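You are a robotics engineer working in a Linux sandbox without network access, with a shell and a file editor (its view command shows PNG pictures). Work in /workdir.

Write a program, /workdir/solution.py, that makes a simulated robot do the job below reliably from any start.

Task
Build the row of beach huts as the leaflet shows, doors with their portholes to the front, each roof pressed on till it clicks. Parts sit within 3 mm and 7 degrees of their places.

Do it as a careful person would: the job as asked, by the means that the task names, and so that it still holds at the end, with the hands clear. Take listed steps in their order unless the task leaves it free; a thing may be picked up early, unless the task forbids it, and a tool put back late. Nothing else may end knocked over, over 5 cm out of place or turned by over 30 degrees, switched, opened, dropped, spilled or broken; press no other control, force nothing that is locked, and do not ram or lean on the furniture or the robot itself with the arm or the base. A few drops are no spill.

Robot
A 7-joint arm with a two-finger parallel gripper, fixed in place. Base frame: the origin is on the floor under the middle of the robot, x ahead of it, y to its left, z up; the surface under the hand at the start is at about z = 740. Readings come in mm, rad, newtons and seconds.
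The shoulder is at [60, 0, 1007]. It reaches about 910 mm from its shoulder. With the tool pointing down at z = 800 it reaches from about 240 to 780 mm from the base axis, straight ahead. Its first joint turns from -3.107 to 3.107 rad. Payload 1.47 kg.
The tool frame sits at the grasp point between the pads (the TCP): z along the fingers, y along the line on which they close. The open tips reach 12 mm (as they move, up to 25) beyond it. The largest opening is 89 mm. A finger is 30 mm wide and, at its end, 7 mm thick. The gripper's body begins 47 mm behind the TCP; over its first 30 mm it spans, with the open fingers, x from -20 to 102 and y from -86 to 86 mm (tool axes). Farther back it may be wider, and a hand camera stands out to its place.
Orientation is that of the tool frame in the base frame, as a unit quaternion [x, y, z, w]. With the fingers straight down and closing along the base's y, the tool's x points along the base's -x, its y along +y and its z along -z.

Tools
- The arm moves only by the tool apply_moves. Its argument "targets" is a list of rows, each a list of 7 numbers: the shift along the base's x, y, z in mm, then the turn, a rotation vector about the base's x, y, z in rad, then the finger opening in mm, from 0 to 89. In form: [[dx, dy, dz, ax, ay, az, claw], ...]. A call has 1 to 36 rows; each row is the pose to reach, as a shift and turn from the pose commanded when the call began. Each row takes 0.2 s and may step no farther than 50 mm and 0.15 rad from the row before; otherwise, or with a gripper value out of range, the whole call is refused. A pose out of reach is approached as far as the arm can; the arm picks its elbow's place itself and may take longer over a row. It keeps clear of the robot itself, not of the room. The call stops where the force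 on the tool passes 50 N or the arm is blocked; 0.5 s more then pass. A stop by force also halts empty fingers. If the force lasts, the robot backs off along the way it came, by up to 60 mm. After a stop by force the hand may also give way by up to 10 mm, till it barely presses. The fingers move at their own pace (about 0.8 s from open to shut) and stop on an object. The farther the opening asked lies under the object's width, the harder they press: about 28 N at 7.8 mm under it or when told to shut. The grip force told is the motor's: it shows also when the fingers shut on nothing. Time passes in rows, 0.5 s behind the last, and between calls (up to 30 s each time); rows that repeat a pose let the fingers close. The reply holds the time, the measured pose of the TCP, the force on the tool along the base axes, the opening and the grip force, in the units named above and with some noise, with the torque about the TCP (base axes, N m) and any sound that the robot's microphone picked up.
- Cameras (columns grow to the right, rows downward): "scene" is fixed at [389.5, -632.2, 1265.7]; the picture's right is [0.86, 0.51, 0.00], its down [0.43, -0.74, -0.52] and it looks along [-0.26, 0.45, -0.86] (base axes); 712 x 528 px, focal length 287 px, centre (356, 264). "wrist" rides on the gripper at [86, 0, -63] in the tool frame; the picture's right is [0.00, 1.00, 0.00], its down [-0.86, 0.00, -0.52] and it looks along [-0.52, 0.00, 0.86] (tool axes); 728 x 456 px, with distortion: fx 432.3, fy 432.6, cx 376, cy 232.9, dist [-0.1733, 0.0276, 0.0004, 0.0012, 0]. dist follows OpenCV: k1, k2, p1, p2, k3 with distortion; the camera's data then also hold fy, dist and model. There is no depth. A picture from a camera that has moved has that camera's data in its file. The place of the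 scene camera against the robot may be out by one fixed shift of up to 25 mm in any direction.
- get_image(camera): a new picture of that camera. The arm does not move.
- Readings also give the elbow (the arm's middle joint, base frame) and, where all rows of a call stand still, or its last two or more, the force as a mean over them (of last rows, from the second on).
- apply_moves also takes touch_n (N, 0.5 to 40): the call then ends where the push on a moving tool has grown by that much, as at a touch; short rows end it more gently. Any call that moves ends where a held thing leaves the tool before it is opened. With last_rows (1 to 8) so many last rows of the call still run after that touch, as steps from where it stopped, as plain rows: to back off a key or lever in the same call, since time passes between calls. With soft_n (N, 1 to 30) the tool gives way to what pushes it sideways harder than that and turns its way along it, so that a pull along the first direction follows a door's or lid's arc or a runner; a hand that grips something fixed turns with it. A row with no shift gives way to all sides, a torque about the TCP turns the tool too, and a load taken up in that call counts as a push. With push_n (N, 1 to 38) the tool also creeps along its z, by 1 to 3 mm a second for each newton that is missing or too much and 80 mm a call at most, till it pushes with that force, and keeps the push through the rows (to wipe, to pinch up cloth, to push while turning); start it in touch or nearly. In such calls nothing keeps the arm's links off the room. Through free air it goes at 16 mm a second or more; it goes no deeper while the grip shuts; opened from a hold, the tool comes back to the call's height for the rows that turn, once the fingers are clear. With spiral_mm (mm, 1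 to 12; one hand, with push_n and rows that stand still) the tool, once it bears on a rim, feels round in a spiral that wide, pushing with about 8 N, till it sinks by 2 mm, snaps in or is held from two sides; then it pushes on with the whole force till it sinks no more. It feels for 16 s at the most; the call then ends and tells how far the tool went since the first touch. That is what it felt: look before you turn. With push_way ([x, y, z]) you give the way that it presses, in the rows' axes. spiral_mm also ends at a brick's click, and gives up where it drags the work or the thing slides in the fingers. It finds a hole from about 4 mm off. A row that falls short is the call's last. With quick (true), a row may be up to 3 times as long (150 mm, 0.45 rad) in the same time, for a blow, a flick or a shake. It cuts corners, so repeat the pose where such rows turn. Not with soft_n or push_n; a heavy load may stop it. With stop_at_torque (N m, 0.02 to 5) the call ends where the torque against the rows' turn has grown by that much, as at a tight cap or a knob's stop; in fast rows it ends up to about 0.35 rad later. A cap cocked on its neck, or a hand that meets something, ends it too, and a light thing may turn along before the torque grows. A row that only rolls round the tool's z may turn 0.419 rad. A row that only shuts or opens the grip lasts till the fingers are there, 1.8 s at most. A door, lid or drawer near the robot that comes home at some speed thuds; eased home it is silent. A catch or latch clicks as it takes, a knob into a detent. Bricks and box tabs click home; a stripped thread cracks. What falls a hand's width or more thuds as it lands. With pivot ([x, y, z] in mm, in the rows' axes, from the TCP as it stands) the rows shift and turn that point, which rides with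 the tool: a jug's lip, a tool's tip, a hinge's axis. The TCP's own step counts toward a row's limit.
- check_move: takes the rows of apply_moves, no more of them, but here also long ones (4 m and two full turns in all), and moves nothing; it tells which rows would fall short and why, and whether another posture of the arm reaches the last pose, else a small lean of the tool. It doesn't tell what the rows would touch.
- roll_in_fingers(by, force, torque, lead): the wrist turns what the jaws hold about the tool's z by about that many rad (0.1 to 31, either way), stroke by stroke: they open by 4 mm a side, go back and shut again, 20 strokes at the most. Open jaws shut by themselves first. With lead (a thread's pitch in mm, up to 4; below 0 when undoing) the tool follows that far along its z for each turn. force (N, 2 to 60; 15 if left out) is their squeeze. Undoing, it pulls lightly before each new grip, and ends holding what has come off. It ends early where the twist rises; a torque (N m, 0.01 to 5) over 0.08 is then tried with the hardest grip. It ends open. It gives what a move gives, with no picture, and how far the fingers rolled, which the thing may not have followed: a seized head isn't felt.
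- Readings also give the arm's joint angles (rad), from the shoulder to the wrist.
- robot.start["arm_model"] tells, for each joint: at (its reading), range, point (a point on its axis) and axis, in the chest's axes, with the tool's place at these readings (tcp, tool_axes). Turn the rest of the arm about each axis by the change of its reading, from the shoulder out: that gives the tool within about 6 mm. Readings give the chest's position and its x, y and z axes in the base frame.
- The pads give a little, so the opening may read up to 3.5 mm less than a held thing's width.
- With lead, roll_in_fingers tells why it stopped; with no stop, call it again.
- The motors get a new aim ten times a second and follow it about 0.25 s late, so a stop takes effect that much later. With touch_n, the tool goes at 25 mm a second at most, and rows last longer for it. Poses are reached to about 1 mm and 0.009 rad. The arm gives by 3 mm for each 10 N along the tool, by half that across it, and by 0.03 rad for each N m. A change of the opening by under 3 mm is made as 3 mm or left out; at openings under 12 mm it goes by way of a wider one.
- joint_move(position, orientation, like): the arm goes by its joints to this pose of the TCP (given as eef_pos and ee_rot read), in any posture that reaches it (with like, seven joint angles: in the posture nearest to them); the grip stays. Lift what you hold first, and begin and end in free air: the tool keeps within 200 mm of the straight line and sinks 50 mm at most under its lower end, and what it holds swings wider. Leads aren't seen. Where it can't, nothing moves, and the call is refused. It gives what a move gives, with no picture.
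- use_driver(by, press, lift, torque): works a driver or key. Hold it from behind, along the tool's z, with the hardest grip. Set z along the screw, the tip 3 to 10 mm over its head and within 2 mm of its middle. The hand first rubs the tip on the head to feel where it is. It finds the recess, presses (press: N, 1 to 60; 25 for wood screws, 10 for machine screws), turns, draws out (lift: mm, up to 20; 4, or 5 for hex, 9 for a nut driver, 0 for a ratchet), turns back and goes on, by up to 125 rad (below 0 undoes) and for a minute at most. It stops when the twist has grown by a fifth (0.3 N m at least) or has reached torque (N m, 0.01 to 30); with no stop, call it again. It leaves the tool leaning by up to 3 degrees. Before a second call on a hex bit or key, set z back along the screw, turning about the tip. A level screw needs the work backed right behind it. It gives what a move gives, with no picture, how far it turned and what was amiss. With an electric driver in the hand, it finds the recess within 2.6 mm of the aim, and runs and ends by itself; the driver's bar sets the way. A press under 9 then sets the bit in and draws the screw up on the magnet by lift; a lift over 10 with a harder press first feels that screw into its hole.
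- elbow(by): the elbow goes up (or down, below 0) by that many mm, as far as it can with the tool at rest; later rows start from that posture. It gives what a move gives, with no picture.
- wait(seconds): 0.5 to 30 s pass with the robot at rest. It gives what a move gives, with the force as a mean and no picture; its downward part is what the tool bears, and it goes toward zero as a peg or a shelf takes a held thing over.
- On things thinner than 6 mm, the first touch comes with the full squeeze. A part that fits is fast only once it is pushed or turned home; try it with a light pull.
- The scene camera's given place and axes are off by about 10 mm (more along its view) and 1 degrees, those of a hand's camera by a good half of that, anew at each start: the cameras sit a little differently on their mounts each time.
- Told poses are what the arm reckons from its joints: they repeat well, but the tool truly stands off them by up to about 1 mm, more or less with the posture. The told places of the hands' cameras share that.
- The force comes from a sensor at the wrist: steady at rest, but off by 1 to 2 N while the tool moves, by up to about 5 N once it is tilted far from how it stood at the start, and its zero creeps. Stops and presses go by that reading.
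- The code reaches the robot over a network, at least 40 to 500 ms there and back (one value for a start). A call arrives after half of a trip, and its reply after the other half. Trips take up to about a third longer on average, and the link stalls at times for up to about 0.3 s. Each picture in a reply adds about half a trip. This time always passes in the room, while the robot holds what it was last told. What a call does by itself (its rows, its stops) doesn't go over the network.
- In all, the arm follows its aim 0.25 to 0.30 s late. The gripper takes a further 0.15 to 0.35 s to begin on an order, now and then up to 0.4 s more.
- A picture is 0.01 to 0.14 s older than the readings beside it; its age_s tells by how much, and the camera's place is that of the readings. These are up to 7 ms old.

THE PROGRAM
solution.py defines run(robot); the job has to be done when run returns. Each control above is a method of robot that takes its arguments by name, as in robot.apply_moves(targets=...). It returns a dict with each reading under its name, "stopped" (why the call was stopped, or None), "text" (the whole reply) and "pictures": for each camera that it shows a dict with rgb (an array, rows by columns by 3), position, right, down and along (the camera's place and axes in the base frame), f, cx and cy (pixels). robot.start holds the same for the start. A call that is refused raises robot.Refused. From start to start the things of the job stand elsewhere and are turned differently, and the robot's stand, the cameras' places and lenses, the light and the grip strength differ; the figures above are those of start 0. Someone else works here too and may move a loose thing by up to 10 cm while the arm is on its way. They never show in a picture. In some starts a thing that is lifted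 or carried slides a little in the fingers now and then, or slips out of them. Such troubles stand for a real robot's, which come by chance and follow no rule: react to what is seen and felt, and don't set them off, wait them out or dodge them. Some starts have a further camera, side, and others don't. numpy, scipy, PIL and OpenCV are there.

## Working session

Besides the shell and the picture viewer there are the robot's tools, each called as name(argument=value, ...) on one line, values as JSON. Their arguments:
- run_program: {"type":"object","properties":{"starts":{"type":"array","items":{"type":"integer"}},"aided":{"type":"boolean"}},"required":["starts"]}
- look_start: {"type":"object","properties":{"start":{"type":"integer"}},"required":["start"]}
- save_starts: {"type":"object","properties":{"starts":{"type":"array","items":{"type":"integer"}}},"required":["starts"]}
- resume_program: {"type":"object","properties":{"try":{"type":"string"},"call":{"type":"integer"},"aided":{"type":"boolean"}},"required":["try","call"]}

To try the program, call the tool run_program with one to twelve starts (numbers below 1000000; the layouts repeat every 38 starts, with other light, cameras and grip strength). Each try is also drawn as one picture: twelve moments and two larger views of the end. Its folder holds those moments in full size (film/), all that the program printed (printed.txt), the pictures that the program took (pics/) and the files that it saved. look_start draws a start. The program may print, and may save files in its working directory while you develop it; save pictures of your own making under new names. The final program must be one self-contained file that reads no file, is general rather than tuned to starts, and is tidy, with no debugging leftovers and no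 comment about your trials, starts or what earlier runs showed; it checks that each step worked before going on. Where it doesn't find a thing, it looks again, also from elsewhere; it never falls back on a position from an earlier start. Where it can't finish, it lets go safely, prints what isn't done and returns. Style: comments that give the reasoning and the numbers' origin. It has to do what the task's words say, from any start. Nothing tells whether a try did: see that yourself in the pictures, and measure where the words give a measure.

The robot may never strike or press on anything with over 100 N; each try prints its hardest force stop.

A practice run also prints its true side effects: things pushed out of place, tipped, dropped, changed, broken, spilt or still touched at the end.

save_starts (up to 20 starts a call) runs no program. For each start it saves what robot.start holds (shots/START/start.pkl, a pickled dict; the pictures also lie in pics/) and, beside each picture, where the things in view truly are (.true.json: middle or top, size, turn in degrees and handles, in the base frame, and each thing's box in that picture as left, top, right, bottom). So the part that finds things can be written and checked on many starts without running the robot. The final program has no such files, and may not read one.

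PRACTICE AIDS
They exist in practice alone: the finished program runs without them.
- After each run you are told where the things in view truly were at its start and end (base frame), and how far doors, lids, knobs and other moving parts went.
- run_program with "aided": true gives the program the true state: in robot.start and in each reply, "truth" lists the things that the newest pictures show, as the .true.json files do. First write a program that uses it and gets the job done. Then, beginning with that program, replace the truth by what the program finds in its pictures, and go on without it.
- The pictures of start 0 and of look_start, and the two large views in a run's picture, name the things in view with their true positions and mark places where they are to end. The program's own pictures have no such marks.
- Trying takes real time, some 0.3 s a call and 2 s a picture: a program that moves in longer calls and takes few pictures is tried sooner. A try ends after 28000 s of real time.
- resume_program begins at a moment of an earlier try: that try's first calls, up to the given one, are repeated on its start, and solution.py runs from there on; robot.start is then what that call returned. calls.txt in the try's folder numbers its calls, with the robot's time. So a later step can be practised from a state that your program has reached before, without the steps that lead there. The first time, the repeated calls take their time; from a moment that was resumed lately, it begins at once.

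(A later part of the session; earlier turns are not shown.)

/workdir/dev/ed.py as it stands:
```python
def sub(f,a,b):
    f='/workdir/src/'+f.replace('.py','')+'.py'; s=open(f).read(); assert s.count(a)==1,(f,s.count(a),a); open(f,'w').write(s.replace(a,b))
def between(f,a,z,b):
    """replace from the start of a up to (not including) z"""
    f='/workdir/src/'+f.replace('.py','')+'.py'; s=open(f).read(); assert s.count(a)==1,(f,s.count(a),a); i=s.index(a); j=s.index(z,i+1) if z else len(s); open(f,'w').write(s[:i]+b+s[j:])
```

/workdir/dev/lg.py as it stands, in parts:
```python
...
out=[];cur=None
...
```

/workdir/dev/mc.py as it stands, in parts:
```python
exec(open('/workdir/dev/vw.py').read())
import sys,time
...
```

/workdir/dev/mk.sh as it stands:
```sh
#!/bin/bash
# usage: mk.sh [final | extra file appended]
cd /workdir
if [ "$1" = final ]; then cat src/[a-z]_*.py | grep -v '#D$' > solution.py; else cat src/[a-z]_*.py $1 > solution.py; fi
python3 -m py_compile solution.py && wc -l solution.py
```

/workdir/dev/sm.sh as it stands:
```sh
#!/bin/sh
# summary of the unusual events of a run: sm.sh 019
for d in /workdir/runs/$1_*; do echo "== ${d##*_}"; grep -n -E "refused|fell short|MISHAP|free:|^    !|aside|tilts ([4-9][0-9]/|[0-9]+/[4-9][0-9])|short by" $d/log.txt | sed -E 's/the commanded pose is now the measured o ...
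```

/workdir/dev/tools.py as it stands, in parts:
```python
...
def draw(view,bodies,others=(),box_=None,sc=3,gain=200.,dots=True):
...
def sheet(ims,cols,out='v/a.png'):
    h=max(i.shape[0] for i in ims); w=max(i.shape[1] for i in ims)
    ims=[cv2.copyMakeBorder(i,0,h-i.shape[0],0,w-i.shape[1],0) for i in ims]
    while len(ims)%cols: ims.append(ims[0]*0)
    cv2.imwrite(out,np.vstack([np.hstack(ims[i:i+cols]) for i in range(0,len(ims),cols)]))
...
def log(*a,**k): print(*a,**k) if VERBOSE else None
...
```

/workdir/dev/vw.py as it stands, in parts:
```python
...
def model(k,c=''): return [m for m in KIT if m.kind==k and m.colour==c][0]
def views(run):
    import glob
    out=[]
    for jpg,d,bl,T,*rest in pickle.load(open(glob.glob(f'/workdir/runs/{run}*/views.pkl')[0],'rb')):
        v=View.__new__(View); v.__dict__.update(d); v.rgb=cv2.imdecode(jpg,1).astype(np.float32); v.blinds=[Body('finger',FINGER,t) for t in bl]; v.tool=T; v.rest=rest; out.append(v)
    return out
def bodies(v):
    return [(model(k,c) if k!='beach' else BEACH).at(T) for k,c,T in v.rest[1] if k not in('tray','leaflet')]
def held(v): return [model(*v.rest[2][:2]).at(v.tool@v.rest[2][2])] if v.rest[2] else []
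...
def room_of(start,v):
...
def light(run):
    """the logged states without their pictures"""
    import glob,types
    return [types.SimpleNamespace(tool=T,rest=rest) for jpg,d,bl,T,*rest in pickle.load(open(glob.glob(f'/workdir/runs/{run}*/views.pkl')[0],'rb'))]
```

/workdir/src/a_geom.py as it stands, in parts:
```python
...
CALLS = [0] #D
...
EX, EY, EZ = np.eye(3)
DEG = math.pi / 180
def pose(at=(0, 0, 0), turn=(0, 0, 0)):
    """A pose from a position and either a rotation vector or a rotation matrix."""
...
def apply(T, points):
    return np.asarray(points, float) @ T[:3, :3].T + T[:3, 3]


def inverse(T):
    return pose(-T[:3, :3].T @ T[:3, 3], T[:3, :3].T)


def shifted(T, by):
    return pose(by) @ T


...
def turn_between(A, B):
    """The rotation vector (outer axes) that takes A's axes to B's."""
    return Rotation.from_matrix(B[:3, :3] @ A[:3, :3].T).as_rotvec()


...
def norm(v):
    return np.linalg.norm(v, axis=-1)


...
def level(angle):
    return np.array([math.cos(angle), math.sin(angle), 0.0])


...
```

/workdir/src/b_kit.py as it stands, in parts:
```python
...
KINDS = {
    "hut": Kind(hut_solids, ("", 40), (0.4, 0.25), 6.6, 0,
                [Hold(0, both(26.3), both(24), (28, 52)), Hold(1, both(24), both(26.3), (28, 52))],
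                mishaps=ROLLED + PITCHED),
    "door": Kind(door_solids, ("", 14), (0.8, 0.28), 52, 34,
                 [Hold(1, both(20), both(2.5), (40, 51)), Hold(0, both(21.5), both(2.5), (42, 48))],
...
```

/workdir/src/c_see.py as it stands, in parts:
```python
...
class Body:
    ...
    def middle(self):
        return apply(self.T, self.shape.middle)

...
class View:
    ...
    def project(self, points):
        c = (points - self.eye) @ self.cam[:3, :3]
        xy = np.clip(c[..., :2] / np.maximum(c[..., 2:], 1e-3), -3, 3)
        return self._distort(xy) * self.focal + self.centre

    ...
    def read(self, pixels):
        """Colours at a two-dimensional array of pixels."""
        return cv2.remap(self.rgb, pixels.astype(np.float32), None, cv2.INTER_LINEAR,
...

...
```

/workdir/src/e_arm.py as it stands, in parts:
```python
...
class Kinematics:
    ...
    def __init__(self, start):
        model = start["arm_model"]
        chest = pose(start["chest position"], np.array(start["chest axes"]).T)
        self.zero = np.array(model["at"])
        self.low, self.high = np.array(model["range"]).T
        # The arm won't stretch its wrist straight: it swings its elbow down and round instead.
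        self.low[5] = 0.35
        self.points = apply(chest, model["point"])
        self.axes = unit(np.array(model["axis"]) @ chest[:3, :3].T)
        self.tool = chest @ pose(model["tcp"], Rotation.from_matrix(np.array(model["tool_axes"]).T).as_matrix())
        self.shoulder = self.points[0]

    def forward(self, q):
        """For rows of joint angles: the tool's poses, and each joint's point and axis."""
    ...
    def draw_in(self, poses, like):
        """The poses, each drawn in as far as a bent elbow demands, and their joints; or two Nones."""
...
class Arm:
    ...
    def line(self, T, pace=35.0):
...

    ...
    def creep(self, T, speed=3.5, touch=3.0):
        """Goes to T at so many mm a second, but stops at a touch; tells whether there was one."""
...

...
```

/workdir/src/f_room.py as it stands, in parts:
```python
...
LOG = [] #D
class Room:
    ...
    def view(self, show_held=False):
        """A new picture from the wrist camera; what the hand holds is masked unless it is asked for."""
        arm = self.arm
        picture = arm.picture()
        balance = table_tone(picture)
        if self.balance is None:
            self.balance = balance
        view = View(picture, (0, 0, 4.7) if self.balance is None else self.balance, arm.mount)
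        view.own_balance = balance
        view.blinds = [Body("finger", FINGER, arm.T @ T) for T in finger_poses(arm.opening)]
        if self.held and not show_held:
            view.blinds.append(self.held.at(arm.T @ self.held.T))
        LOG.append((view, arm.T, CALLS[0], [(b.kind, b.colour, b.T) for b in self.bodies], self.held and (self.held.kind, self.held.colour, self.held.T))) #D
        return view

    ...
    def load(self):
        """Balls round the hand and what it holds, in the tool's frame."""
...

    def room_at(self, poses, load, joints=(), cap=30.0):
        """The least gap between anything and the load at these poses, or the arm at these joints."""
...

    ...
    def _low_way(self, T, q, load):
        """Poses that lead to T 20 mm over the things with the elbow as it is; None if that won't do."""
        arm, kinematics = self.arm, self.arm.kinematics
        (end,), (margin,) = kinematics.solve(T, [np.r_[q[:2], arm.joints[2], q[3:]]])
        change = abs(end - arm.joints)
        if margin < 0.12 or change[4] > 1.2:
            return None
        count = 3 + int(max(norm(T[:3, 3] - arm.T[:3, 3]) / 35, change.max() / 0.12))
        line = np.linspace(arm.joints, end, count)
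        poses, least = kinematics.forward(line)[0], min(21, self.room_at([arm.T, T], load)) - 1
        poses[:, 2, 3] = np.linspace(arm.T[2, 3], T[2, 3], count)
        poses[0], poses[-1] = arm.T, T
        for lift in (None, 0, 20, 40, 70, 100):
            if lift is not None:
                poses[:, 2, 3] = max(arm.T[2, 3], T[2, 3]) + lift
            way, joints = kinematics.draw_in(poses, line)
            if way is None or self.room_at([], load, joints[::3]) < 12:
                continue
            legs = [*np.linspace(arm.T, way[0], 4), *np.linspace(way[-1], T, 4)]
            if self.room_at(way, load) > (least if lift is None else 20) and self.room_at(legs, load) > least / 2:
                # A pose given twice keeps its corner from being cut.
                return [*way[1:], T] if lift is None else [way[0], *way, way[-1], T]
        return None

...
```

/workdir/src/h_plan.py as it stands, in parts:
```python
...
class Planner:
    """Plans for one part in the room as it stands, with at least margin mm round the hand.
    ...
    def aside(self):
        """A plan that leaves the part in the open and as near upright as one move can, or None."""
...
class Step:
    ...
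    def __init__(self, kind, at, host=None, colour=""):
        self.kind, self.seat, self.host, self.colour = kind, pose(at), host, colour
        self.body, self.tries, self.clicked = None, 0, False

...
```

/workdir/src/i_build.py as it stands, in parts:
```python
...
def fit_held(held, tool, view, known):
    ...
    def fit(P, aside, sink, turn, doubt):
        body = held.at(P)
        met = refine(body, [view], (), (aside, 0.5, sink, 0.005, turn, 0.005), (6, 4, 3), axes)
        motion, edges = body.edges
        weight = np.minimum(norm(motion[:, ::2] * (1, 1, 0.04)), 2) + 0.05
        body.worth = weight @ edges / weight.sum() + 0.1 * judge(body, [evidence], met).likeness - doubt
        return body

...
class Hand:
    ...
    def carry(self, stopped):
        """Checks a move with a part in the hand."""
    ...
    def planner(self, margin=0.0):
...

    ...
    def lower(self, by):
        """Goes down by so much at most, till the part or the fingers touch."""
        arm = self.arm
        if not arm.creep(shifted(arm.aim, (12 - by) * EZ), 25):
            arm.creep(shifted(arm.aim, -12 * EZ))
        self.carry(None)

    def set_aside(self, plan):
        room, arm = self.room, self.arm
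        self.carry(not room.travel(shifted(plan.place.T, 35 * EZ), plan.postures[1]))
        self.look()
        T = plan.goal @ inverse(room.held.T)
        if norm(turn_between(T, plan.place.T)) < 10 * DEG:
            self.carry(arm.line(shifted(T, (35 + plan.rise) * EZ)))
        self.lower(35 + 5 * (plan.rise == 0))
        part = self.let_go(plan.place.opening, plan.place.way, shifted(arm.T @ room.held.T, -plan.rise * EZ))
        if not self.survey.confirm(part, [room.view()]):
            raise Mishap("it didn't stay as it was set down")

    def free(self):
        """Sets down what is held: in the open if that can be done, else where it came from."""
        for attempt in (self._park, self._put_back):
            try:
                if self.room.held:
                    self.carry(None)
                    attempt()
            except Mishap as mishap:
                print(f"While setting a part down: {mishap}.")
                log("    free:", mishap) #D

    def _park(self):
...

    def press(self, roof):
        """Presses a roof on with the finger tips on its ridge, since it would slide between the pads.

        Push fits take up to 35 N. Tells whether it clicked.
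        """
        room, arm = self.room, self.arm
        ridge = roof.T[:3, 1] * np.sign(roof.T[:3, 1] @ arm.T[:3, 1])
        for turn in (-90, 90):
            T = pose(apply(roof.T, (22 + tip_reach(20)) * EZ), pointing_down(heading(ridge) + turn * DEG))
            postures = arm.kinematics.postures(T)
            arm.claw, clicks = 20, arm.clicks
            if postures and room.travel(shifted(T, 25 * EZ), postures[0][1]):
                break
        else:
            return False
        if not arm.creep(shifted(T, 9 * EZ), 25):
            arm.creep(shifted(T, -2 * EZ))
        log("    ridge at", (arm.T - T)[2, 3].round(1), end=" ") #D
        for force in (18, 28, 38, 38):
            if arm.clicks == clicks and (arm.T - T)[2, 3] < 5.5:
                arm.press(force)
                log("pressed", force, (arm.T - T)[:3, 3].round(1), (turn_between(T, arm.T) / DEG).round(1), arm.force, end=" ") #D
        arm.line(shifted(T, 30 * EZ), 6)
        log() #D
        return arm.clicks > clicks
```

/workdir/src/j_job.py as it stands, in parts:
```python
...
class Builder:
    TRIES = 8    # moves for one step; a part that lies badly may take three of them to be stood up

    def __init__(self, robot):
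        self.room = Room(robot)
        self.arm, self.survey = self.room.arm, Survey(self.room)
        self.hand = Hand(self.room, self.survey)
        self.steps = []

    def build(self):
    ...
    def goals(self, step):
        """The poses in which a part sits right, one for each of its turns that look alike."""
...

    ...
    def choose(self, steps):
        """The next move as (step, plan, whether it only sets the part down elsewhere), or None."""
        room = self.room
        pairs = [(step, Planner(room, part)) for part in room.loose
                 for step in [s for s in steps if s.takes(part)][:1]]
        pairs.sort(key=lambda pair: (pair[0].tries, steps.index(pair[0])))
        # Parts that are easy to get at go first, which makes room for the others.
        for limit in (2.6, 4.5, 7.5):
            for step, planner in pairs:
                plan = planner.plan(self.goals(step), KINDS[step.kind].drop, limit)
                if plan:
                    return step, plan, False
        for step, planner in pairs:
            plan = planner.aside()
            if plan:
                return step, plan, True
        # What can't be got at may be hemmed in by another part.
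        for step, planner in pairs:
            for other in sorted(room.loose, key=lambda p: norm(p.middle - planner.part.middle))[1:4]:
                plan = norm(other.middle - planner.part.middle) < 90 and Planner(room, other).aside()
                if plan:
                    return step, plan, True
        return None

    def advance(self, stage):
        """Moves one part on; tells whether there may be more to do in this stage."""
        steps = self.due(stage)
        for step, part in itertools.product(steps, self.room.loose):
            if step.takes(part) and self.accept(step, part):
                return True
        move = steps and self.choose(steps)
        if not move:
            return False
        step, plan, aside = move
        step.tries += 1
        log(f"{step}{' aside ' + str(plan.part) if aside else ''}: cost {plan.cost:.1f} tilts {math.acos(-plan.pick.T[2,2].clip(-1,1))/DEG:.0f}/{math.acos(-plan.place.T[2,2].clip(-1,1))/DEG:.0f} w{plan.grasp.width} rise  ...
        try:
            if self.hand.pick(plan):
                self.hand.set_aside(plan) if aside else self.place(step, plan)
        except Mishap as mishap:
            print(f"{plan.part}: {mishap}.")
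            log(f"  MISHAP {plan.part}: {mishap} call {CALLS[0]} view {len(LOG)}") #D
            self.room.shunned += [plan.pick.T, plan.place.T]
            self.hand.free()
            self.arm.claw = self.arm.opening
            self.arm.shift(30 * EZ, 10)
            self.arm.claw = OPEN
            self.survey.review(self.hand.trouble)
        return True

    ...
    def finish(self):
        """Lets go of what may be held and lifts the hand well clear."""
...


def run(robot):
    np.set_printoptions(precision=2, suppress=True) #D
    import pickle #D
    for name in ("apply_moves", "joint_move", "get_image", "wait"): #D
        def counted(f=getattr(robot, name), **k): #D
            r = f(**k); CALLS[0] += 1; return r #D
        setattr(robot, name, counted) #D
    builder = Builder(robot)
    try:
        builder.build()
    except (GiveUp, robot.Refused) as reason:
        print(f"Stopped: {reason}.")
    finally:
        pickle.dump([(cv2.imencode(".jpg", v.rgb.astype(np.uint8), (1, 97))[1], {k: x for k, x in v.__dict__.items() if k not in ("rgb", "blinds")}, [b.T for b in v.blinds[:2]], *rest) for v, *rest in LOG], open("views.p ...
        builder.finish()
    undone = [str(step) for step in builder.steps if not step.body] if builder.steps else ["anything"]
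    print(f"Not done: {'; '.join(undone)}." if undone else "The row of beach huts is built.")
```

```bash
cd /workdir; sh dev/sm.sh 019; ls runs/019_start70; tail -3 runs/019_start70/calls.txt; cat runs/019_start70/printed.txt | tail -5; tail -12 runs/019_start70/log.txt | cut -c1-160
```

```text
== start47
211:finial blue hut aside finial: cost 0.9 tilts 0/0 w13.0 rise 0 call 457
216:finial blue hut: cost 7.0 tilts 60/30 w13.0 rise 6 call 479
225: MISHAP finial: it can't be put in as it is held call 498
230:finial blue hut aside finial: cost 0.5 tilts 10/10 w13.0 rise 0 call 517
235:finial blue hut aside finial: cost 0.5 tilts 10/10 w13.0 rise 0 call 538
240:finial blue hut aside finial: cost 0.5 tilts 10/10 w13.0 rise 0 call 559
245:finial blue hut aside finial: cost 0.5 tilts 10/10 w13.0 rise 0 call 580
250:finial blue hut aside finial: cost 0.5 tilts 10/10 w13.0 rise 0 call 600
255:finial blue hut aside finial: cost 0.5 tilts 10/10 w13.0 rise 0 call 621
282:boat aside boat: cost 0.4 tilts 0/0 w58.7 rise 0 call 693
287:buoy aside buoy: cost 3.7 tilts 30/30 w32.4 rise 0 call 716
303:boat aside boat: cost 6.2 tilts 70/20 w58.7 rise 0 call 768
308:boat aside boat: cost 5.1 tilts 30/60 w58.7 rise 0 call 790
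310: MISHAP boat: it isn't where it was call 795
313:boat aside boat: cost 5.4 tilts 60/30 w58.7 rise 0 call 803
== start49
10: MISHAP red hut: the fingers didn't close on it call 67
257:parasol: cost 4.9 tilts 50/40 w40.0 rise 0 call 552
270:boat aside boat: cost 0.7 tilts 0/0 w26.6 rise 0 call 580
273: refused 1 [-1.15 1.67 -3.02 0.44 2.98 1.95 -0.02] [-0.16 0.19 0. 1.86 -0. 1.09 -0.16] it found no way there; nothing moved
274: refused 0 [-1.15 1.67 -3.02 0.44 2.98 1.95 -0.02] [-0.65 0.93 -1.51 1.15 1.49 1.52 -0.09] it found no way there; nothing move
275: refused 1 [-1.15 1.67 -3.02 0.44 2.98 1.95 -0.02] [-0.16 0.19 0. 1.86 -0. 1.09 -0.16] it found no way there; nothing moved
276: refused 0 [-1.15 1.67 -3.02 0.44 2.98 1.95 -0.02] [-0.65 0.93 -1.51 1.15 1.49 1.52 -0.09] it found no way there; nothing move
277: refused 1 [-1.15 1.67 -3.02 0.44 2.98 1.95 -0.02] [-0.16 -0.05 0. 2.14 -0. 1.04 -0.16] it found no way there; nothing moved
278: refused 0 [-1.15 1.67 -3.02 0.44 2.98 1.95 -0.02] [-0.65 0.81 -1.51 1.29 1.49 1.49 -0.09] it found no way there; nothing move
279: MISHAP boat: the hand was stopped on its way call 591
281: free: the hand was stopped on its way
283:boat aside boat: cost 1.5 tilts 3/0 w26.6 rise 0 call 609
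== start57
231: MISHAP finial: it didn't go in call 486
282: ! stopped in row 24: the held thing left the tool; ['heard: thud'] [-2.3 1.7 -0.1] 50.4 607
283: MISHAP boat: it slipped out of the fingers call 607
284: ! None ['heard: thud, thud'] [-2.1 1.7 0.6] 49.9 608
303:gull: cost 4.9 tilts 16/70 w14.0 rise 0 call 720
348: MISHAP gull: it didn't go in call 810
352: free: it didn't stay as it was set down
== start70
190:finial green hut aside finial: cost 2.0 tilts 15/15 w13.0 rise 0 call 419
195:finial green hut: cost 6.9 tilts 60/30 w13.0 rise 6 call 440
204: MISHAP finial: it can't be put in as it is held call 459
209:finial green hut aside finial: cost 0.8 tilts 10/10 w13.0 rise 0 call 479
214:finial green hut: cost 7.3 tilts 60/30 w13.0 rise 6 call 499
== start76
235:boat aside boat: cost 5.1 tilts 30/60 w58.7 rise 0 call 517
251:gull aside gull: cost 7.1 tilts 24/60 w14.0 rise 0 call 565
256: MISHAP gull: it didn't stay as it was set down call 587
== start91
154: MISHAP roof: the fingers didn't close on it call 359
219:finial blue hut: cost 7.4 tilts 0/90 w13.0 rise 5 call 479
254:boat aside boat: cost 4.4 tilts 28/60 w58.7 rise 0 call 555
270:gull aside gull: cost 6.4 tilts 28/20 w14.0 rise 0 call 603
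275:gull aside gull: cost 8.3 tilts 50/40 w14.0 rise 0 call 625
calls.txt
film
film.png
log.txt
pics
printed.txt
solution.py
512 1265.6 s apply_moves
513 1268.8 s apply_moves
514 1269.1 s get_image
finial: it can't be put in as it is held.
    held [ 0.  0. -0.] 0.0 1.0 0.27* | [-0.   0.1  2.1] -0.0 0.7 0.10 | [-11.9  -0.4   0.1] 19.1 0.9 0.14 | 
    seen finial [ 3.9 -4.3 -2.6] [12.   9.  -3.5] -0.3 0.14
found finial [-248. -191.   -6.] 90 2.2 0.46
missing
finial on the roof on the green hut aside finial: cost 0.8 tilts 10/10 w13.0 rise 0 call 479 view 106
    seen finial [ 0.5 -0.3 -0.5] [ 0.  0. -0.] 2.0 0.57
    grip 12.9 13.0 [-0.9 -0.4  0.2] [-0.7  0.  -0. ]
    held [-0.4 -0.1 -0.3] -0.1 -1.1 0.09* | [-0.  -0.1 -1. ] 0.0 -1.1 0.04 | [-0.4 -0.1 -0.6] 0.3 -1.1 -0.06 | 
    seen finial [-0.7 -0.   0. ] [-0.   0.   0.2] 1.6 0.47
finial on the roof on the green hut: cost 7.3 tilts 60/30 w13.0 rise 6 call 499 view 110
    seen finial [0.1 0.2 0.7] [-0.   0.   0.1] 1.8 0.41
    grip 12.9 13.0 [-0.9 -0.8  1.6] [-0.4 -0.2  0.2]
```

```bash
cd /workdir; ls -l --time-style=+%H:%M runs/019_start*/log.txt runs/019_start*/calls.txt runs/019_start70/solution.py| awk '{print $6,$7}'; python3 dev/lg.py 019_start47 216-228 | cut -c1-170;  python3 dev/lg.py 019_start70 196-204 | cut -c1-170; python3 dev/lg.py 019_start57 208-232 | cut -c1-130
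```

```text
00:00 runs/019_start47/calls.txt
22:12 runs/019_start47/log.txt
00:00 runs/019_start49/calls.txt
22:02 runs/019_start49/log.txt
00:00 runs/019_start57/calls.txt
22:23 runs/019_start57/log.txt
00:00 runs/019_start70/calls.txt
21:56 runs/019_start70/log.txt
21:29 runs/019_start70/solution.py
00:00 runs/019_start76/calls.txt
22:01 runs/019_start76/log.txt
00:00 runs/019_start91/calls.txt
22:04 runs/019_start91/log.txt
216  seen finial [0.8 0.7 -1.1] [-0 -0 -0] 2.3 0.48
217  grip 12.9 13.0 [0.6 -0.3 -0.3] [-0 -0.1 0 ]
218  held [-0 0 -0.3] 0.0 -0.7 0.18* | [-0 0.2 1 ] -0.0 -0.9 -0.04 | [15.6 -0.5 -18.6] -50.8 1.6 0.15 | 
219  beach [-1.4 -0.2 -1.1] 0.54
220  host [-0.1 0 0.1] 0.67 341
221  held [-0 -0.1 -0.1] -0.0 -1.1 0.08 | [-0 0.1 1.3] -0.0 -1.3 -0.02 | [9.7 0.4 -18.2] -32.4 0.6 0.13* | SLID
222  beach [0.2 -0.1 0.1] 0.43
223  host [-0.1 -0.1 0.1] 0.62 299
224  MISHAP finial: it can't be put in as it is held call 498 view 111
225  held [-0 0.1 0 ] -0.0 1.2 0.24* | [-0 0.1 2.8] -0.0 1.0 0.18 | [5.3 -0.6 0.2] -31.4 1.9 0.17 | 
226  seen finial [-0.1 -3.6 0.8] [11.8 1.5 7.4] -1.6 0.11
227 found finial [-264 -103 -6] 90 2.0 0.44
228 missing
196  grip 12.9 13.0 [-1.6 0.3 -3 ] [-0 0.2 0 ]
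197  held [-0 0 -0.1] -0.0 -0.8 0.16* | [0 0.1 1 ] 0.0 -0.9 -0.00 | [-4 -0.1 -16.8] -24.3 1.0 0.11 | 
198  beach [0.3 0.2 -1.5] 0.39
199  host [-0.3 -0.4 0.2] 0.57 341
200  held [-0 0.1 0 ] -0.0 -0.9 0.07 | [-0 0.1 0 ] 0.0 -0.9 -0.00 | [6.6 0.3 -18.7] -25.6 0.9 0.11* | SLID
201  beach [0.4 0 0.1] 0.45
202  host [-0.2 -0.1 0.1] 0.58 298
203  MISHAP finial: it can't be put in as it is held call 459 view 102
204  held [0 0 -0] 0.0 1.0 0.27* | [-0 0.1 2.1] -0.0 0.7 0.10 | [-11.9 -0.4 0.1] 19.1 0.9 0.14 | 
208  in: left 9.4 [-0.9 1.1 0.5]
209  in: left 8.8 [-0.6 0.5 0.3]
210  held [-0.3 0 -0.3] -0.1 -1.5 -0.01* | [-0 0.2 0.7] -0.0 -1.5 -0.14 | [-0.4 0 -0.3] -1.2 -1.4 -0.13 | 
211  beach [-0 -0.1 -0.2] 0.44
212  host [-0.1 0.1 0 ] 0.64 463
213  held [-0.1 -0 -0.1] -0.1 -1.6 0.01* | [-0 -0 -0.3] -0.0 -1.6 -0.07 | [10.7 -0.3 4.1] -36.8 -1.2 -0.15 | 
214  beach [-0.1 -0.3 0.5] 0.47
215  host [-0 0 0] 0.66 359
216  tap [0 0] left 9.4 of 12.0 [-0.8 0.9 0.9] [-0.1 0.1]
217  in: left 8.9 [-0.6 0.8 0.6]
218  in: left 8.9 [-1.1 0.7 1 ]
219  held [-0.1 -0.1 -0.1] -0.0 -1.3 0.06* | [0 -0.1 -0.2] 0.0 -1.3 -0.00 | [1.1 -0.1 -1.3] -0.4 -1.3 -0.09 | 
220  beach [0.1 0.1 -0.5] 0.47
221  host [0 -0 0] 0.67 463
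222  held [-0 0.1 -0 ] 0.0 -1.6 0.03* | [-0 0.1 -0 ] 0.0 -1.6 -0.04 | [0.8 0 -0.9] -0.2 -1.7 -0.14 | 
223  beach [-0.2 -0.1 0.3] 0.49
224  host [0 0 -0] 0.70 353
225  tap [0 0] left 7.2 of 9.0 [-1.2 0.8 0.7] [-0.1 0.3]
226  tap [-1.1 -1.8] left 6.8 of 9.0 [-1 0.6 0.4] [0 -0]
227  tap [-0.3 2.1] left 6.3 of 9.0 [-0.4 0.9 0.8] [-0.7 -1.2]
228  in: left 6.3 [-0.3 0.6 1.5]
229  in: left 5.8 [-0.8 0.5 0.6]
230  MISHAP finial: it didn't go in call 486 view 106
231  held [-0.1 -0 -0.2] -0.0 -1.2 0.07* | [0 -0.1 -0.5] 0.0 -1.2 0.01 | [1.3 -0 -1.7] -0.8 -1.1 -0.07 | 
232  held [0.7 0.1 0.7] -0.1 0.9 0.45* | [0 0 1.5] -0.0 1.0 0.40 | [3.1 0.1 -1.4] -1.9 1.1 0.39 | 
```

```bash
cd /workdir; export OMP_NUM_THREADS=1 OPENBLAS_NUM_THREADS=1; cat > dev/p.py <<'E'
exec(open('/workdir/dev/ed.py').read())
sub('f_room','LOG.append((view, arm.T, CALLS[0],','LOG.append((cv2.imencode(".jpg", view.rgb.astype(np.uint8), (1, 97))[1], {k: x for k, x in view.__dict__.items() if k not in ("rgb", "blinds")}, [b.T for b in view.blinds[:2]], arm.T, CALLS[0],')
between('j_job','        pickle.dump([(cv2','        builder.finish()','''        pickle.dump(LOG, open("views.pkl", "wb")); import resource; log("peak MB", resource.getrusage(0).ru_maxrss // 1024, "cpu", round(resource.getrusage(0).ru_utime)) #D
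''')
s=open('/workdir/dev/vw.py').read()
s=s.replace("def views(run):","def views(run,only=None):").replace("    for jpg,d,bl,T,*rest in pickle.load(open(glob.glob(f'/workdir/runs/{run}*/views.pkl')[0],'rb')):\n        v=View","    for i,(jpg,d,bl,T,*rest) in enumerate(pickle.load(open(glob.glob(f'/workdir/runs/{run}*/views.pkl')[0],'rb'))):\n        if only is not None and i not in only: out.append(None); continue\n        v=View")
open('/workdir/dev/vw.py','w').write(s)
E
python3 dev/p.py; sh dev/mk.sh; grep -n -A14 "^def draw" dev/tools.py | cut -c1-200; cat > dev/t1.py <<'E'
exec(open('/workdir/dev/vw.py').read())
A=views('019_start47',(109,110)); B=views('019_start57',(100,101,105))
bx=(270,150,490,400)
ims=[]
for v in (A[109],A[110],B[100],B[101],B[105]): ims+= [draw(v,[],box_=bx,sc=1.3)]
for v in (A[109],A[110],B[100],B[101],B[105]): ims+= [draw(v,held(v),box_=bx,sc=1.3)]
sheet(ims,5)
E
python3 dev/t1.py; python3 dev/lg.py 019_start57 197-207 | cut -c1-130
```

```text
2320 solution.py
4:def draw(view,bodies,others=(),box_=None,sc=3,gain=200.,dots=True):
5-    if box_ is None:
6-        px=np.vstack([view.project(apply(b.T,b.shape.all)) for b in bodies]); lo=np.maximum(px.min(0)-10,0).astype(int); hi=np.minimum(px.max(0)+10,view.size).astype(int)
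7-    else: lo,hi=np.array(box_[:2]),np.array(box_[2:])
8-    if (hi-lo).min()<5: return np.zeros((10,10,3),np.uint8)
9-    if sc>20: sc=sc/(hi-lo).max()
10-    im=view.rgb[lo[1]:hi[1],lo[0]:hi[0],::-1]; im=cv2.resize(im,None,fx=sc,fy=sc,interpolation=cv2.INTER_CUBIC); im=np.ascontiguousarray((255*np.clip(im/gain,0,1)**0.7).astype(np.uint8))
11-    for b in bodies:
12-        o=Outline(view,b,[x for x in list(others)+list(bodies) if x is not b],3)
13-        if not o.count: continue
14-        ok=(o.strength*np.exp(-.5*(o.offset/.7)**2)).max(1)
15-        for p,k in zip((o.pixel-lo+.5)*sc-.5,ok):
16-            cv2.circle(im,tuple(np.round(p*8).astype(int).tolist()),8 if sc>1.6 else 4,(255,255,0) if k>.15 else (255,0,255),-1,cv2.LINE_AA,3)
17-    return im
18-def sheet(ims,cols,out='v/a.png'):
197  sits [-0.1 0.1 0 ] [-0 0.1 0 ]
198 finial on the roof on the blue hut: cost 0.4 tilts 0/0 w13.0 rise 2 call 438 view 98
199  seen finial [-0 -0.1 -0.4] [0 0 -0.1] 0.5 0.38
200  grip 12.8 13.0 [-0.4 -0.1 0.4] [0 -0.5 0.1]
201  held [-0.1 0.2 -0.2] 0.1 -1.3 0.06* | [0 0.1 -0.5] 0.0 -1.3 -0.01 | [0.7 0.2 -1.2] 0.4 -1.3 -0.09 | 
202  beach [0.2 0 -0.1] 0.43
203  host [0 0.1 0 ] 0.63 463
204  held [-0.1 0 -0.1] 0.1 -1.5 0.06* | [0 0 -0.3] 0.0 -1.4 -0.01 | [0.4 0 -0.7] 0.6 -1.4 -0.08 | 
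205  beach [-0.2 -0.3 -0.1] 0.47
206  host [0 0.1 0 ] 0.65 368
207  tap [0 0] left 9.4 of 12.0 [-0.4 0.5 0.7] [-0.3 -0 ]
```

View /workdir/v/a.png

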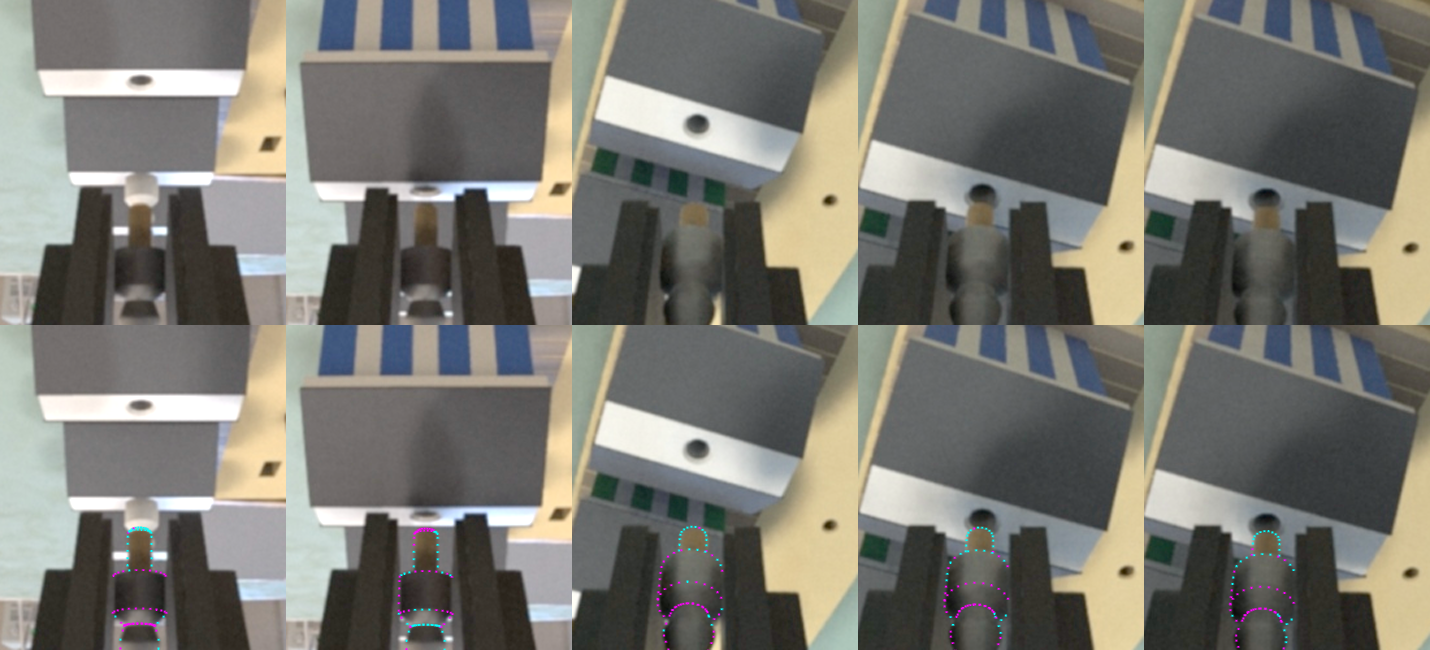

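```bash
cd /workdir; export OMP_NUM_THREADS=1 OPENBLAS_NUM_THREADS=1; cat > dev/t1.py <<'E'
exec(open('/workdir/dev/vw.py').read())
np.set_printoptions(precision=1,suppress=True,linewidth=150)
B=views('019_start57',(98,99,100))
for i in (98,99): print([(b.middle, round(math.acos(b.T[2,2])/DEG,1)) for b in bodies(B[i]) if b.kind=='finial' and b.middle[2]<800], B[i].tool[:3,3])
print(B[100].rest[2][2][:3,3])
f=[b for b in bodies(B[98]) if b.kind=='finial' and b.middle[2]<800]
ims=[]
for i in (98,99):
    p=B[i].project(f[0].middle).astype(int); bx=(p[0]-60,p[1]-60,p[0]+60,p[1]+60)
    ims+=[draw(B[i],[],box_=bx,sc=2.5),draw(B[i],f,box_=bx,sc=2.5)]
sheet(ims,4)
E
python3 dev/t1.py; sed -n '/^def judge/,/^def sweep/p' src/d_find.py
```

```text
[(array([ 172.6, -527.1,  770.4]), 0.0)] [ 166.1 -517.3  869.8]
[(array([ 172.6, -527.1,  770.4]), 0.0)] [ 172.5 -527.1  833.9]
[-0.1  0.  26.3]
def judge(body, evidence, met):
    """Notes on a body how well it explains the views; its merit weighs colours and edges together."""
    odds, area = sum(e.score(body, np.zeros((1, 3)), body.shape.radius / 16)[:, 0] for e in evidence)
    body.likeness, body.met = odds / max(area, 1), met
    body.merit = max(odds + 0.5 * area, 0) * met / len(evidence)
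    return body


def convincing(body):
    likeness, met = KINDS[body.kind].proof
    return body.likeness > likeness and body.met > met


def buried(body, others):
    """Whether more of a body lies within other things than a peg in its hole would."""
    skin = apply(body.T, body.shape.skin[::5])
    return np.any([other.distance(skin) < -1 for other in others], 0).mean() > 0.35


def settle(body, evidence, others, slack=5):
    """Fits a body at rest to the views; it is let lean only where that fits clearly better."""
    views, level_body = [e.view for e in evidence], body.at(body.T)
    sink = 3 if len(views) > 1 else 0.2    # one view hardly tells the distance
    met = refine(level_body, views, others, (slack, slack, sink, 0.002, 0.002, 0.3), (8, 5, 3))
    leaning = body.at(level_body.T)
    lean_met = refine(leaning, views, others, (3, 3, sink, 0.3, 0.3, 0.2), (8, 5, 3, 3))
    if lean_met > 1.08 * met and (leaning.T[:3, :3] @ level_body.T[2, :3])[2] < math.cos(2.5 * DEG):
        level_body, met = leaning, lean_met
    fits = [judge(level_body, evidence, met)]
    if body.kind == "door":    # its outline is the same either way round; only the porthole's colours tell
        fits.append(judge(body.at(level_body.T @ pose(turn=math.pi * EZ)), evidence, met))
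    return max(fits, key=lambda fit: fit.likeness)


def sweep(model, turns, near, evidence, floors, span):
```

View /workdir/v/a.png

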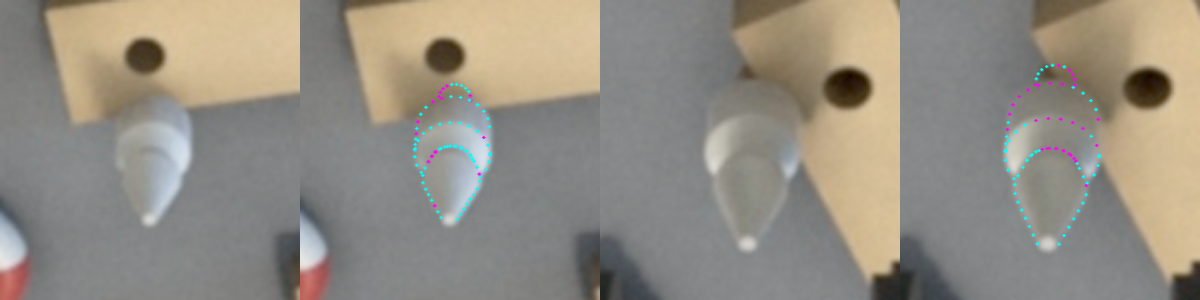

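```bash
cd /workdir; export OMP_NUM_THREADS=1 OPENBLAS_NUM_THREADS=1; python3 dev/lg.py 019_start57 233-246 | cut -c1-100; python3 dev/lg.py 019_start57 278-281 | cut -c1-100; python3 dev/lg.py 019_start57 302-322 | cut -c1-120; grep -h -A2 "tap .* of 1[02].0" runs/01[69]*/log.txt | grep "tap" | awk '{for(i=1;i<=NF;i++) if($i=="left") print int($(i+3)-$(i+1)+0.5)}' | sort -n | uniq -c | tr '\n' ';'
```

```text
233  seen finial [0.4 -0.5 0 ] [-0 0 -2.5] 2.5 0.56
234  seen finial [-0.1 0.1 -0.5] [0 0 -2.6] 1.3 0.41
235 finial on the roof on the blue hut: cost 1.0 tilts 0/0 w13.0 rise 3 call 506 view 112
236  seen finial [-0 -0.4 0.1] [-0 0 12.1] 0.8 0.38
237  grip 12.8 13.0 [-1.1 0.5 0 ] [0.4 0.2 -0 ]
238  held [-0.2 0.4 -0.2] 0.0 0.1 0.19* | [-0 0.4 -0.4] 0.0 0.1 0.13 | [0.8 -0.3 4 ] -40.3 0.8 0.03 
239  beach [0.2 1.3 1.2] 0.29
240  host [0.1 -0.5 -0.1] 0.48 511
241  held [-0.1 0 -0.1] -0.0 0.6 0.27* | [-0 0 -0.2] -0.0 0.6 0.20 | [-0.2 0 -0 ] -0.0 0.6 0.10 | 
242  beach [0.4 0 -0.1] 0.37
243  host [-0 -0.3 -0.1] 0.51 463
244  held [0 -0 0] 0.0 -0.1 0.18* | [-0 -0 0] 0.0 -0.1 0.11 | [-0.1 -0 0.1] 0.6 -0.1 0.01 | 
245  beach [0.1 -0.2 -0.2] 0.36
246  host [-0.2 -0.3 -0.1] 0.46 371
278 boat: cost 2.6 tilts 37/0 w58.7 rise 0 call 595 view 128
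279  seen boat [-0.2 -0.1 -0.5] [-0 0.1 -0 ] 2.8 0.48
280  grip 59.2 58.7 [-1.8 2 -0.1] [0.1 -0.3 0.4]
281  ! stopped in row 24: the held thing left the tool; the commanded pose is now the measured one [
302 gull: cost 4.9 tilts 16/70 w14.0 rise 0 call 720 view 181
303  seen gull [0.1 0.3 -2.2] [-0 0 -0.1] 1.8 0.31
304  grip 13.9 14.0 [-1.6 0.5 0 ] [-0.5 0.1 0.5]
305  held [0.1 0 -0.1] -0.1 1.7 0.28* | [-0 0.5 4.5] -0.0 1.8 0.27 | [-0.6 0.4 -5 ] 1.4 1.9 0.27 | 
306  beach [-0.3 -0.6 0.4] 0.40
307  held [-0.1 0.1 0 ] 0.0 1.7 0.28* | [-0.1 0 8.1] 0.0 1.7 0.27 | [0.9 0.4 -5.3] 6.7 2.2 0.25 | 
308  beach [-0.3 -0 0.3] 0.36
309  tap [0 0] left 7.1 of 8.0 [-0.7 0.2 -1.7] [-0.2 0.3]
310  tap [0.2 0.4] left 7.8 of 8.0 [-0.8 0.7 -1.1] [-0.1 0.1]
311  tap [-0 -0.7] left 6.2 of 8.0 [-2.1 0.2 -0.7] [-0.4 0.6]
312  tap [-0.1 0.6] left 6.9 of 8.0 [-1.3 -0.2 -1.5] [-0.1 -0.1]
313  tap [0.2 -0.2] left 7.8 of 8.0 [-1 0.9 -1.3] [0.1 0 ]
314  tap [-0.2 -0.3] left 6.0 of 8.0 [-1.1 0.3 -1.5] [-0.3 0.2]
315  tap [0.1 0.7] left 7.8 of 8.0 [-0.5 0.6 -0.9] [0.1 0 ]
316  held [0 0.3 -0 ] -0.0 1.6 0.30* | [-0 -0.1 9.4] 0.0 1.6 0.24 | [-1.8 0.3 -5.3] -1.0 1.6 0.24 | 
317  beach [0.2 -0 0.2] 0.39
318  held [0 0 -0] 0.0 1.6 0.28* | [0 0.5 4.4] -0.0 1.7 0.25 | [-0.7 -0 -4.8] 1.5 1.9 0.24 | 
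319  beach [0 0.1 -0.3] 0.36
320  tap [0 0] left 7.2 of 8.0 [-0.8 0 -1.5] [-0.2 0.3]
321  tap [0.4 0.9] left 8.1 of 8.0 [-0.6 0.7 -1.2] [-0.1 -0.3]
322  tap [-0.1 -1.4] left 6.9 of 8.0 [-0.7 -0.1 -1.5] [-0.2 0.2]
      4 1;     13 2;      7 3;     38 6;      1 7;
```

```bash
cd /workdir; export OMP_NUM_THREADS=1 OPENBLAS_NUM_THREADS=1; cat > dev/p.py <<'E'
exec(open('/workdir/dev/ed.py').read())
between('i_build','''        arm = self.arm
        for tap in [np.zeros(3)]''','    def press(self, roof):','''        arm = self.arm
        for tap in [np.zeros(3)] + [0.7 * ring * level(2.4 * i) for i in range(3 + 3 * ring)]:
            here = shifted(T, tap)
            self.carry(arm.line(shifted(here, (entry + 2.5) * EZ), 8))
            arm.creep(shifted(here, max(entry - 6, -1.5) * EZ), touch=4)
            self.carry(None)
            log(f"    tap {(tap @ T[:3, :3])[:2].round(1)} left {(arm.T - T)[2, 3]:.1f} of {entry:.1f}", arm.force, ((arm.T - here)[:3, 3] * (1, 1, 0) @ T[:3, :3])[:2].round(1)) #D
            if (arm.T - T)[2, 3] < max(entry - 2.5, 1.0) and self._push_home(here, entry, snap):
                return True
        return False

    def _push_home(self, T, entry, snap):
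        """Takes a part that has entered on to T; tells whether it got there.

        Chamfers and the arm's give let it sink by 3.5 mm even on the rim, so only below that is
        it pushed harder.
        """
        arm, entered = self.arm, entry - min(entry - snap - 1, 4)
        if 5 < (arm.T - T)[2, 3] < entered:
            arm.creep(shifted(T, 2 * EZ), 12, 5)
        for touch, low, high in ((6, snap + 0.5, entry), (12, snap + 1.5, entered)):
            if low < (arm.T - T)[2, 3] < high:
                arm.creep(shifted(T, -1.5 * EZ), touch=touch)
                log(f"    in: left {arm.T[2, 3] - T[2, 3]:.1f}", arm.force) #D
        self.carry(None)
        return (arm.T - T)[2, 3] < min(snap + 2.5, entered)

''')
sub('i_build','''        body.worth = weight @ edges''','''        slide, twist = (body.middle - held.middle) @ axes, norm(turn_between(held.T, body.T))
        doubt += 0.012 * (abs(slide[0]) + max(0, -slide[2])) + 0.1 * twist
        body.worth = weight @ edges''')
sub('e_arm','''        # The arm won't stretch its wrist straight: it swings its elbow down and round instead.
        self.low[5] = 0.35
''','''        # Where its elbow or its wrist would be stretched straight, the arm swings the elbow down and round.
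        self.low[[3, 5]] = 0.35
''')
between('f_room','''        poses, least = kinematics.forward(line)[0]''','''            way, joints = kinematics.draw_in(poses, line)''','''        arc, least = kinematics.forward(line)[0], min(21, self.room_at([arm.T, T], load)) - 1
        arc[0], arc[-1] = arm.T, T
        # The straight way is tried before the joints' own arc, since it stays over the table.
        for free, lift in itertools.product((0, 2), (None, 0, 20, 40, 70, 100)):
            poses = arc.copy()
            poses[:, free:3, 3] = np.linspace(arm.T[free:3, 3], T[free:3, 3], count)
            if lift is not None:
                poses[:, 2, 3] = max(arm.T[2, 3], T[2, 3]) + lift
''')
sub('f_room','''            if way is None or self.room_at([], load, joints[::3]) < 12:
''','''            if way is None or abs(np.diff(joints, axis=0)).max() > 0.4 or self.room_at([], load, joints[::3]) < 12:
''')
sub('j_job','''            plan = planner.aside()
            if plan:
                return step, plan, True
        # What''','''            plan = planner.aside()
            # An awkward plan is better than setting a part aside once more without standing it up.
            if not plan or step.parked and plan.goal[2, 2] < planner.part.T[2, 2] + 0.3:
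                direct = planner.plan(self.goals(step), KINDS[step.kind].drop, 12)
                if direct:
                    return step, direct, False
            if plan:
                return step, plan, True
        # What''')
sub('j_job','        step.tries += 1\n','        step.tries, step.parked = step.tries + 1, aside\n')
sub('h_plan','self.body, self.tries, self.clicked = None, 0, False','self.body, self.tries, self.parked, self.clicked = None, 0, False, False')
sub('j_job','TRIES = 8    # moves for one step; a part that lies badly may take three of them to be stood up','TRIES = 12    # moves for one step; a part that lies badly may take four of them to be stood up')
E
python3 dev/p.py; sh dev/mk.sh; cat > dev/t1.py <<'E'
exec(open('/workdir/dev/vw.py').read())
np.set_printoptions(precision=0,suppress=True,linewidth=150)
V=light('019_start57'); v=V[129]; room=room_of(57,v); K=room.arm.kinematics
part=[b for b in room.loose if b.kind=='boat'][0]
plan=Planner(room,part).plan([room.beach.T@pose((-95,-47,0.3))],3,7)
print(plan.cost,[q.round(1).tolist() for q in plan.postures])
P=K.forward(np.linspace(*plan.postures,9))[0][:,:3,3]
print(apply(inverse(room.beach.T),P)[:,:2].T)
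import json,glob
ys=[]
for s in range(38):
    t=json.load(open(glob.glob(f'/workdir/shots/{s}/pics/*scene*.true.json')[0])); t=t if isinstance(t,list) else t.get('things',t)
    b=[x for x in t if 'model beach' in x['name']]
    if not b: continue
    B=pose(b[0]['middle'],b[0]['turn_deg']*DEG*EZ) if 'turn_deg' in b[0] else None
    if B is None: print(b[0].keys()); break
    ys.append(min(apply(inverse(B),np.array(x['middle']))[1] for x in t if 'middle' in x))
print(np.sort(ys))
E
python3 dev/t1.py
```

```text
2335 solution.py
2.6450554978831384 [[-1.0, 0.6, -0.3, 1.9, -0.2, 1.2, 2.7], [-0.5, 0.5, 0.0, 2.0, 0.0, 0.7, -2.7]]
[[ 332.  290.  243.  193.  139.   82.   24.  -35.  -95.]
 [-178. -143. -113.  -87.  -67.  -53.  -46.  -45.  -51.]]
dict_keys(['name', 'centre', 'size', 'yaw', 'tilt', 'foot_top_z', 'box'])
[]
```

```bash
cd /workdir; grep -A12 "^def boat_solids" src/b_kit.py; grep -h "^boat.*tilts" runs/01[569]*/log.txt | grep -v aside | awk '{print $6,$5}' | sort | uniq -c | tr '\n' ';'; sed -n '604,610p' runs/019_start57/calls.txt
```

```text
def boat_solids():
    def plan(outline, zs):
        return np.array([(x, s * y, z) for x, y in outline for s in (-1, 1) for z in zs])
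    hull = [(-29.35, 10.8), (-1.65, 13.3), (6.15, 11.6), (29.35, 0.6)]
    deck = [(-26.75, 8.8), (-1.65, 11.1), (5.65, 9.5), (22.85, 0.5)]
    return [("blue", plan(hull, (-0.3, 14.4))), ("brown", plan(deck, (14.4, 14.45))),
            *(("white", box(both(2.6, x), both(11.3), (14.4, 15.2))) for x in (-15.15, 2.85)),
            ("wood", chamfered(both(12), both(5), 0, -8, 1))]


def gull_solids():
    body = facing(lathe([(1.5, -8.5), (4.3, -6.3), (5.8, -1), (4.8, 5), (0.8, 14.5)], 12), EX) + 36 * EZ
    wings = [*box([3], both(6), (36.5, 39)), (-0.5, 0, 42), (7, 0, 41.3), (15, 0, 38.5), *box([-1], both(3), [40.5])]
      9 w58.7 0/0;      2 w58.7 19/70;      1 w58.7 21/70;      1 w58.7 28/10;      1 w58.7 3/0;      1 w58.7 37/0;604 1381.6 s apply_moves
605 1383.3 s apply_moves
606 1384.7 s apply_moves
607 1390.2 s apply_moves
608 1392.0 s apply_moves
609 1395.7 s apply_moves
610 1395.9 s get_image
```

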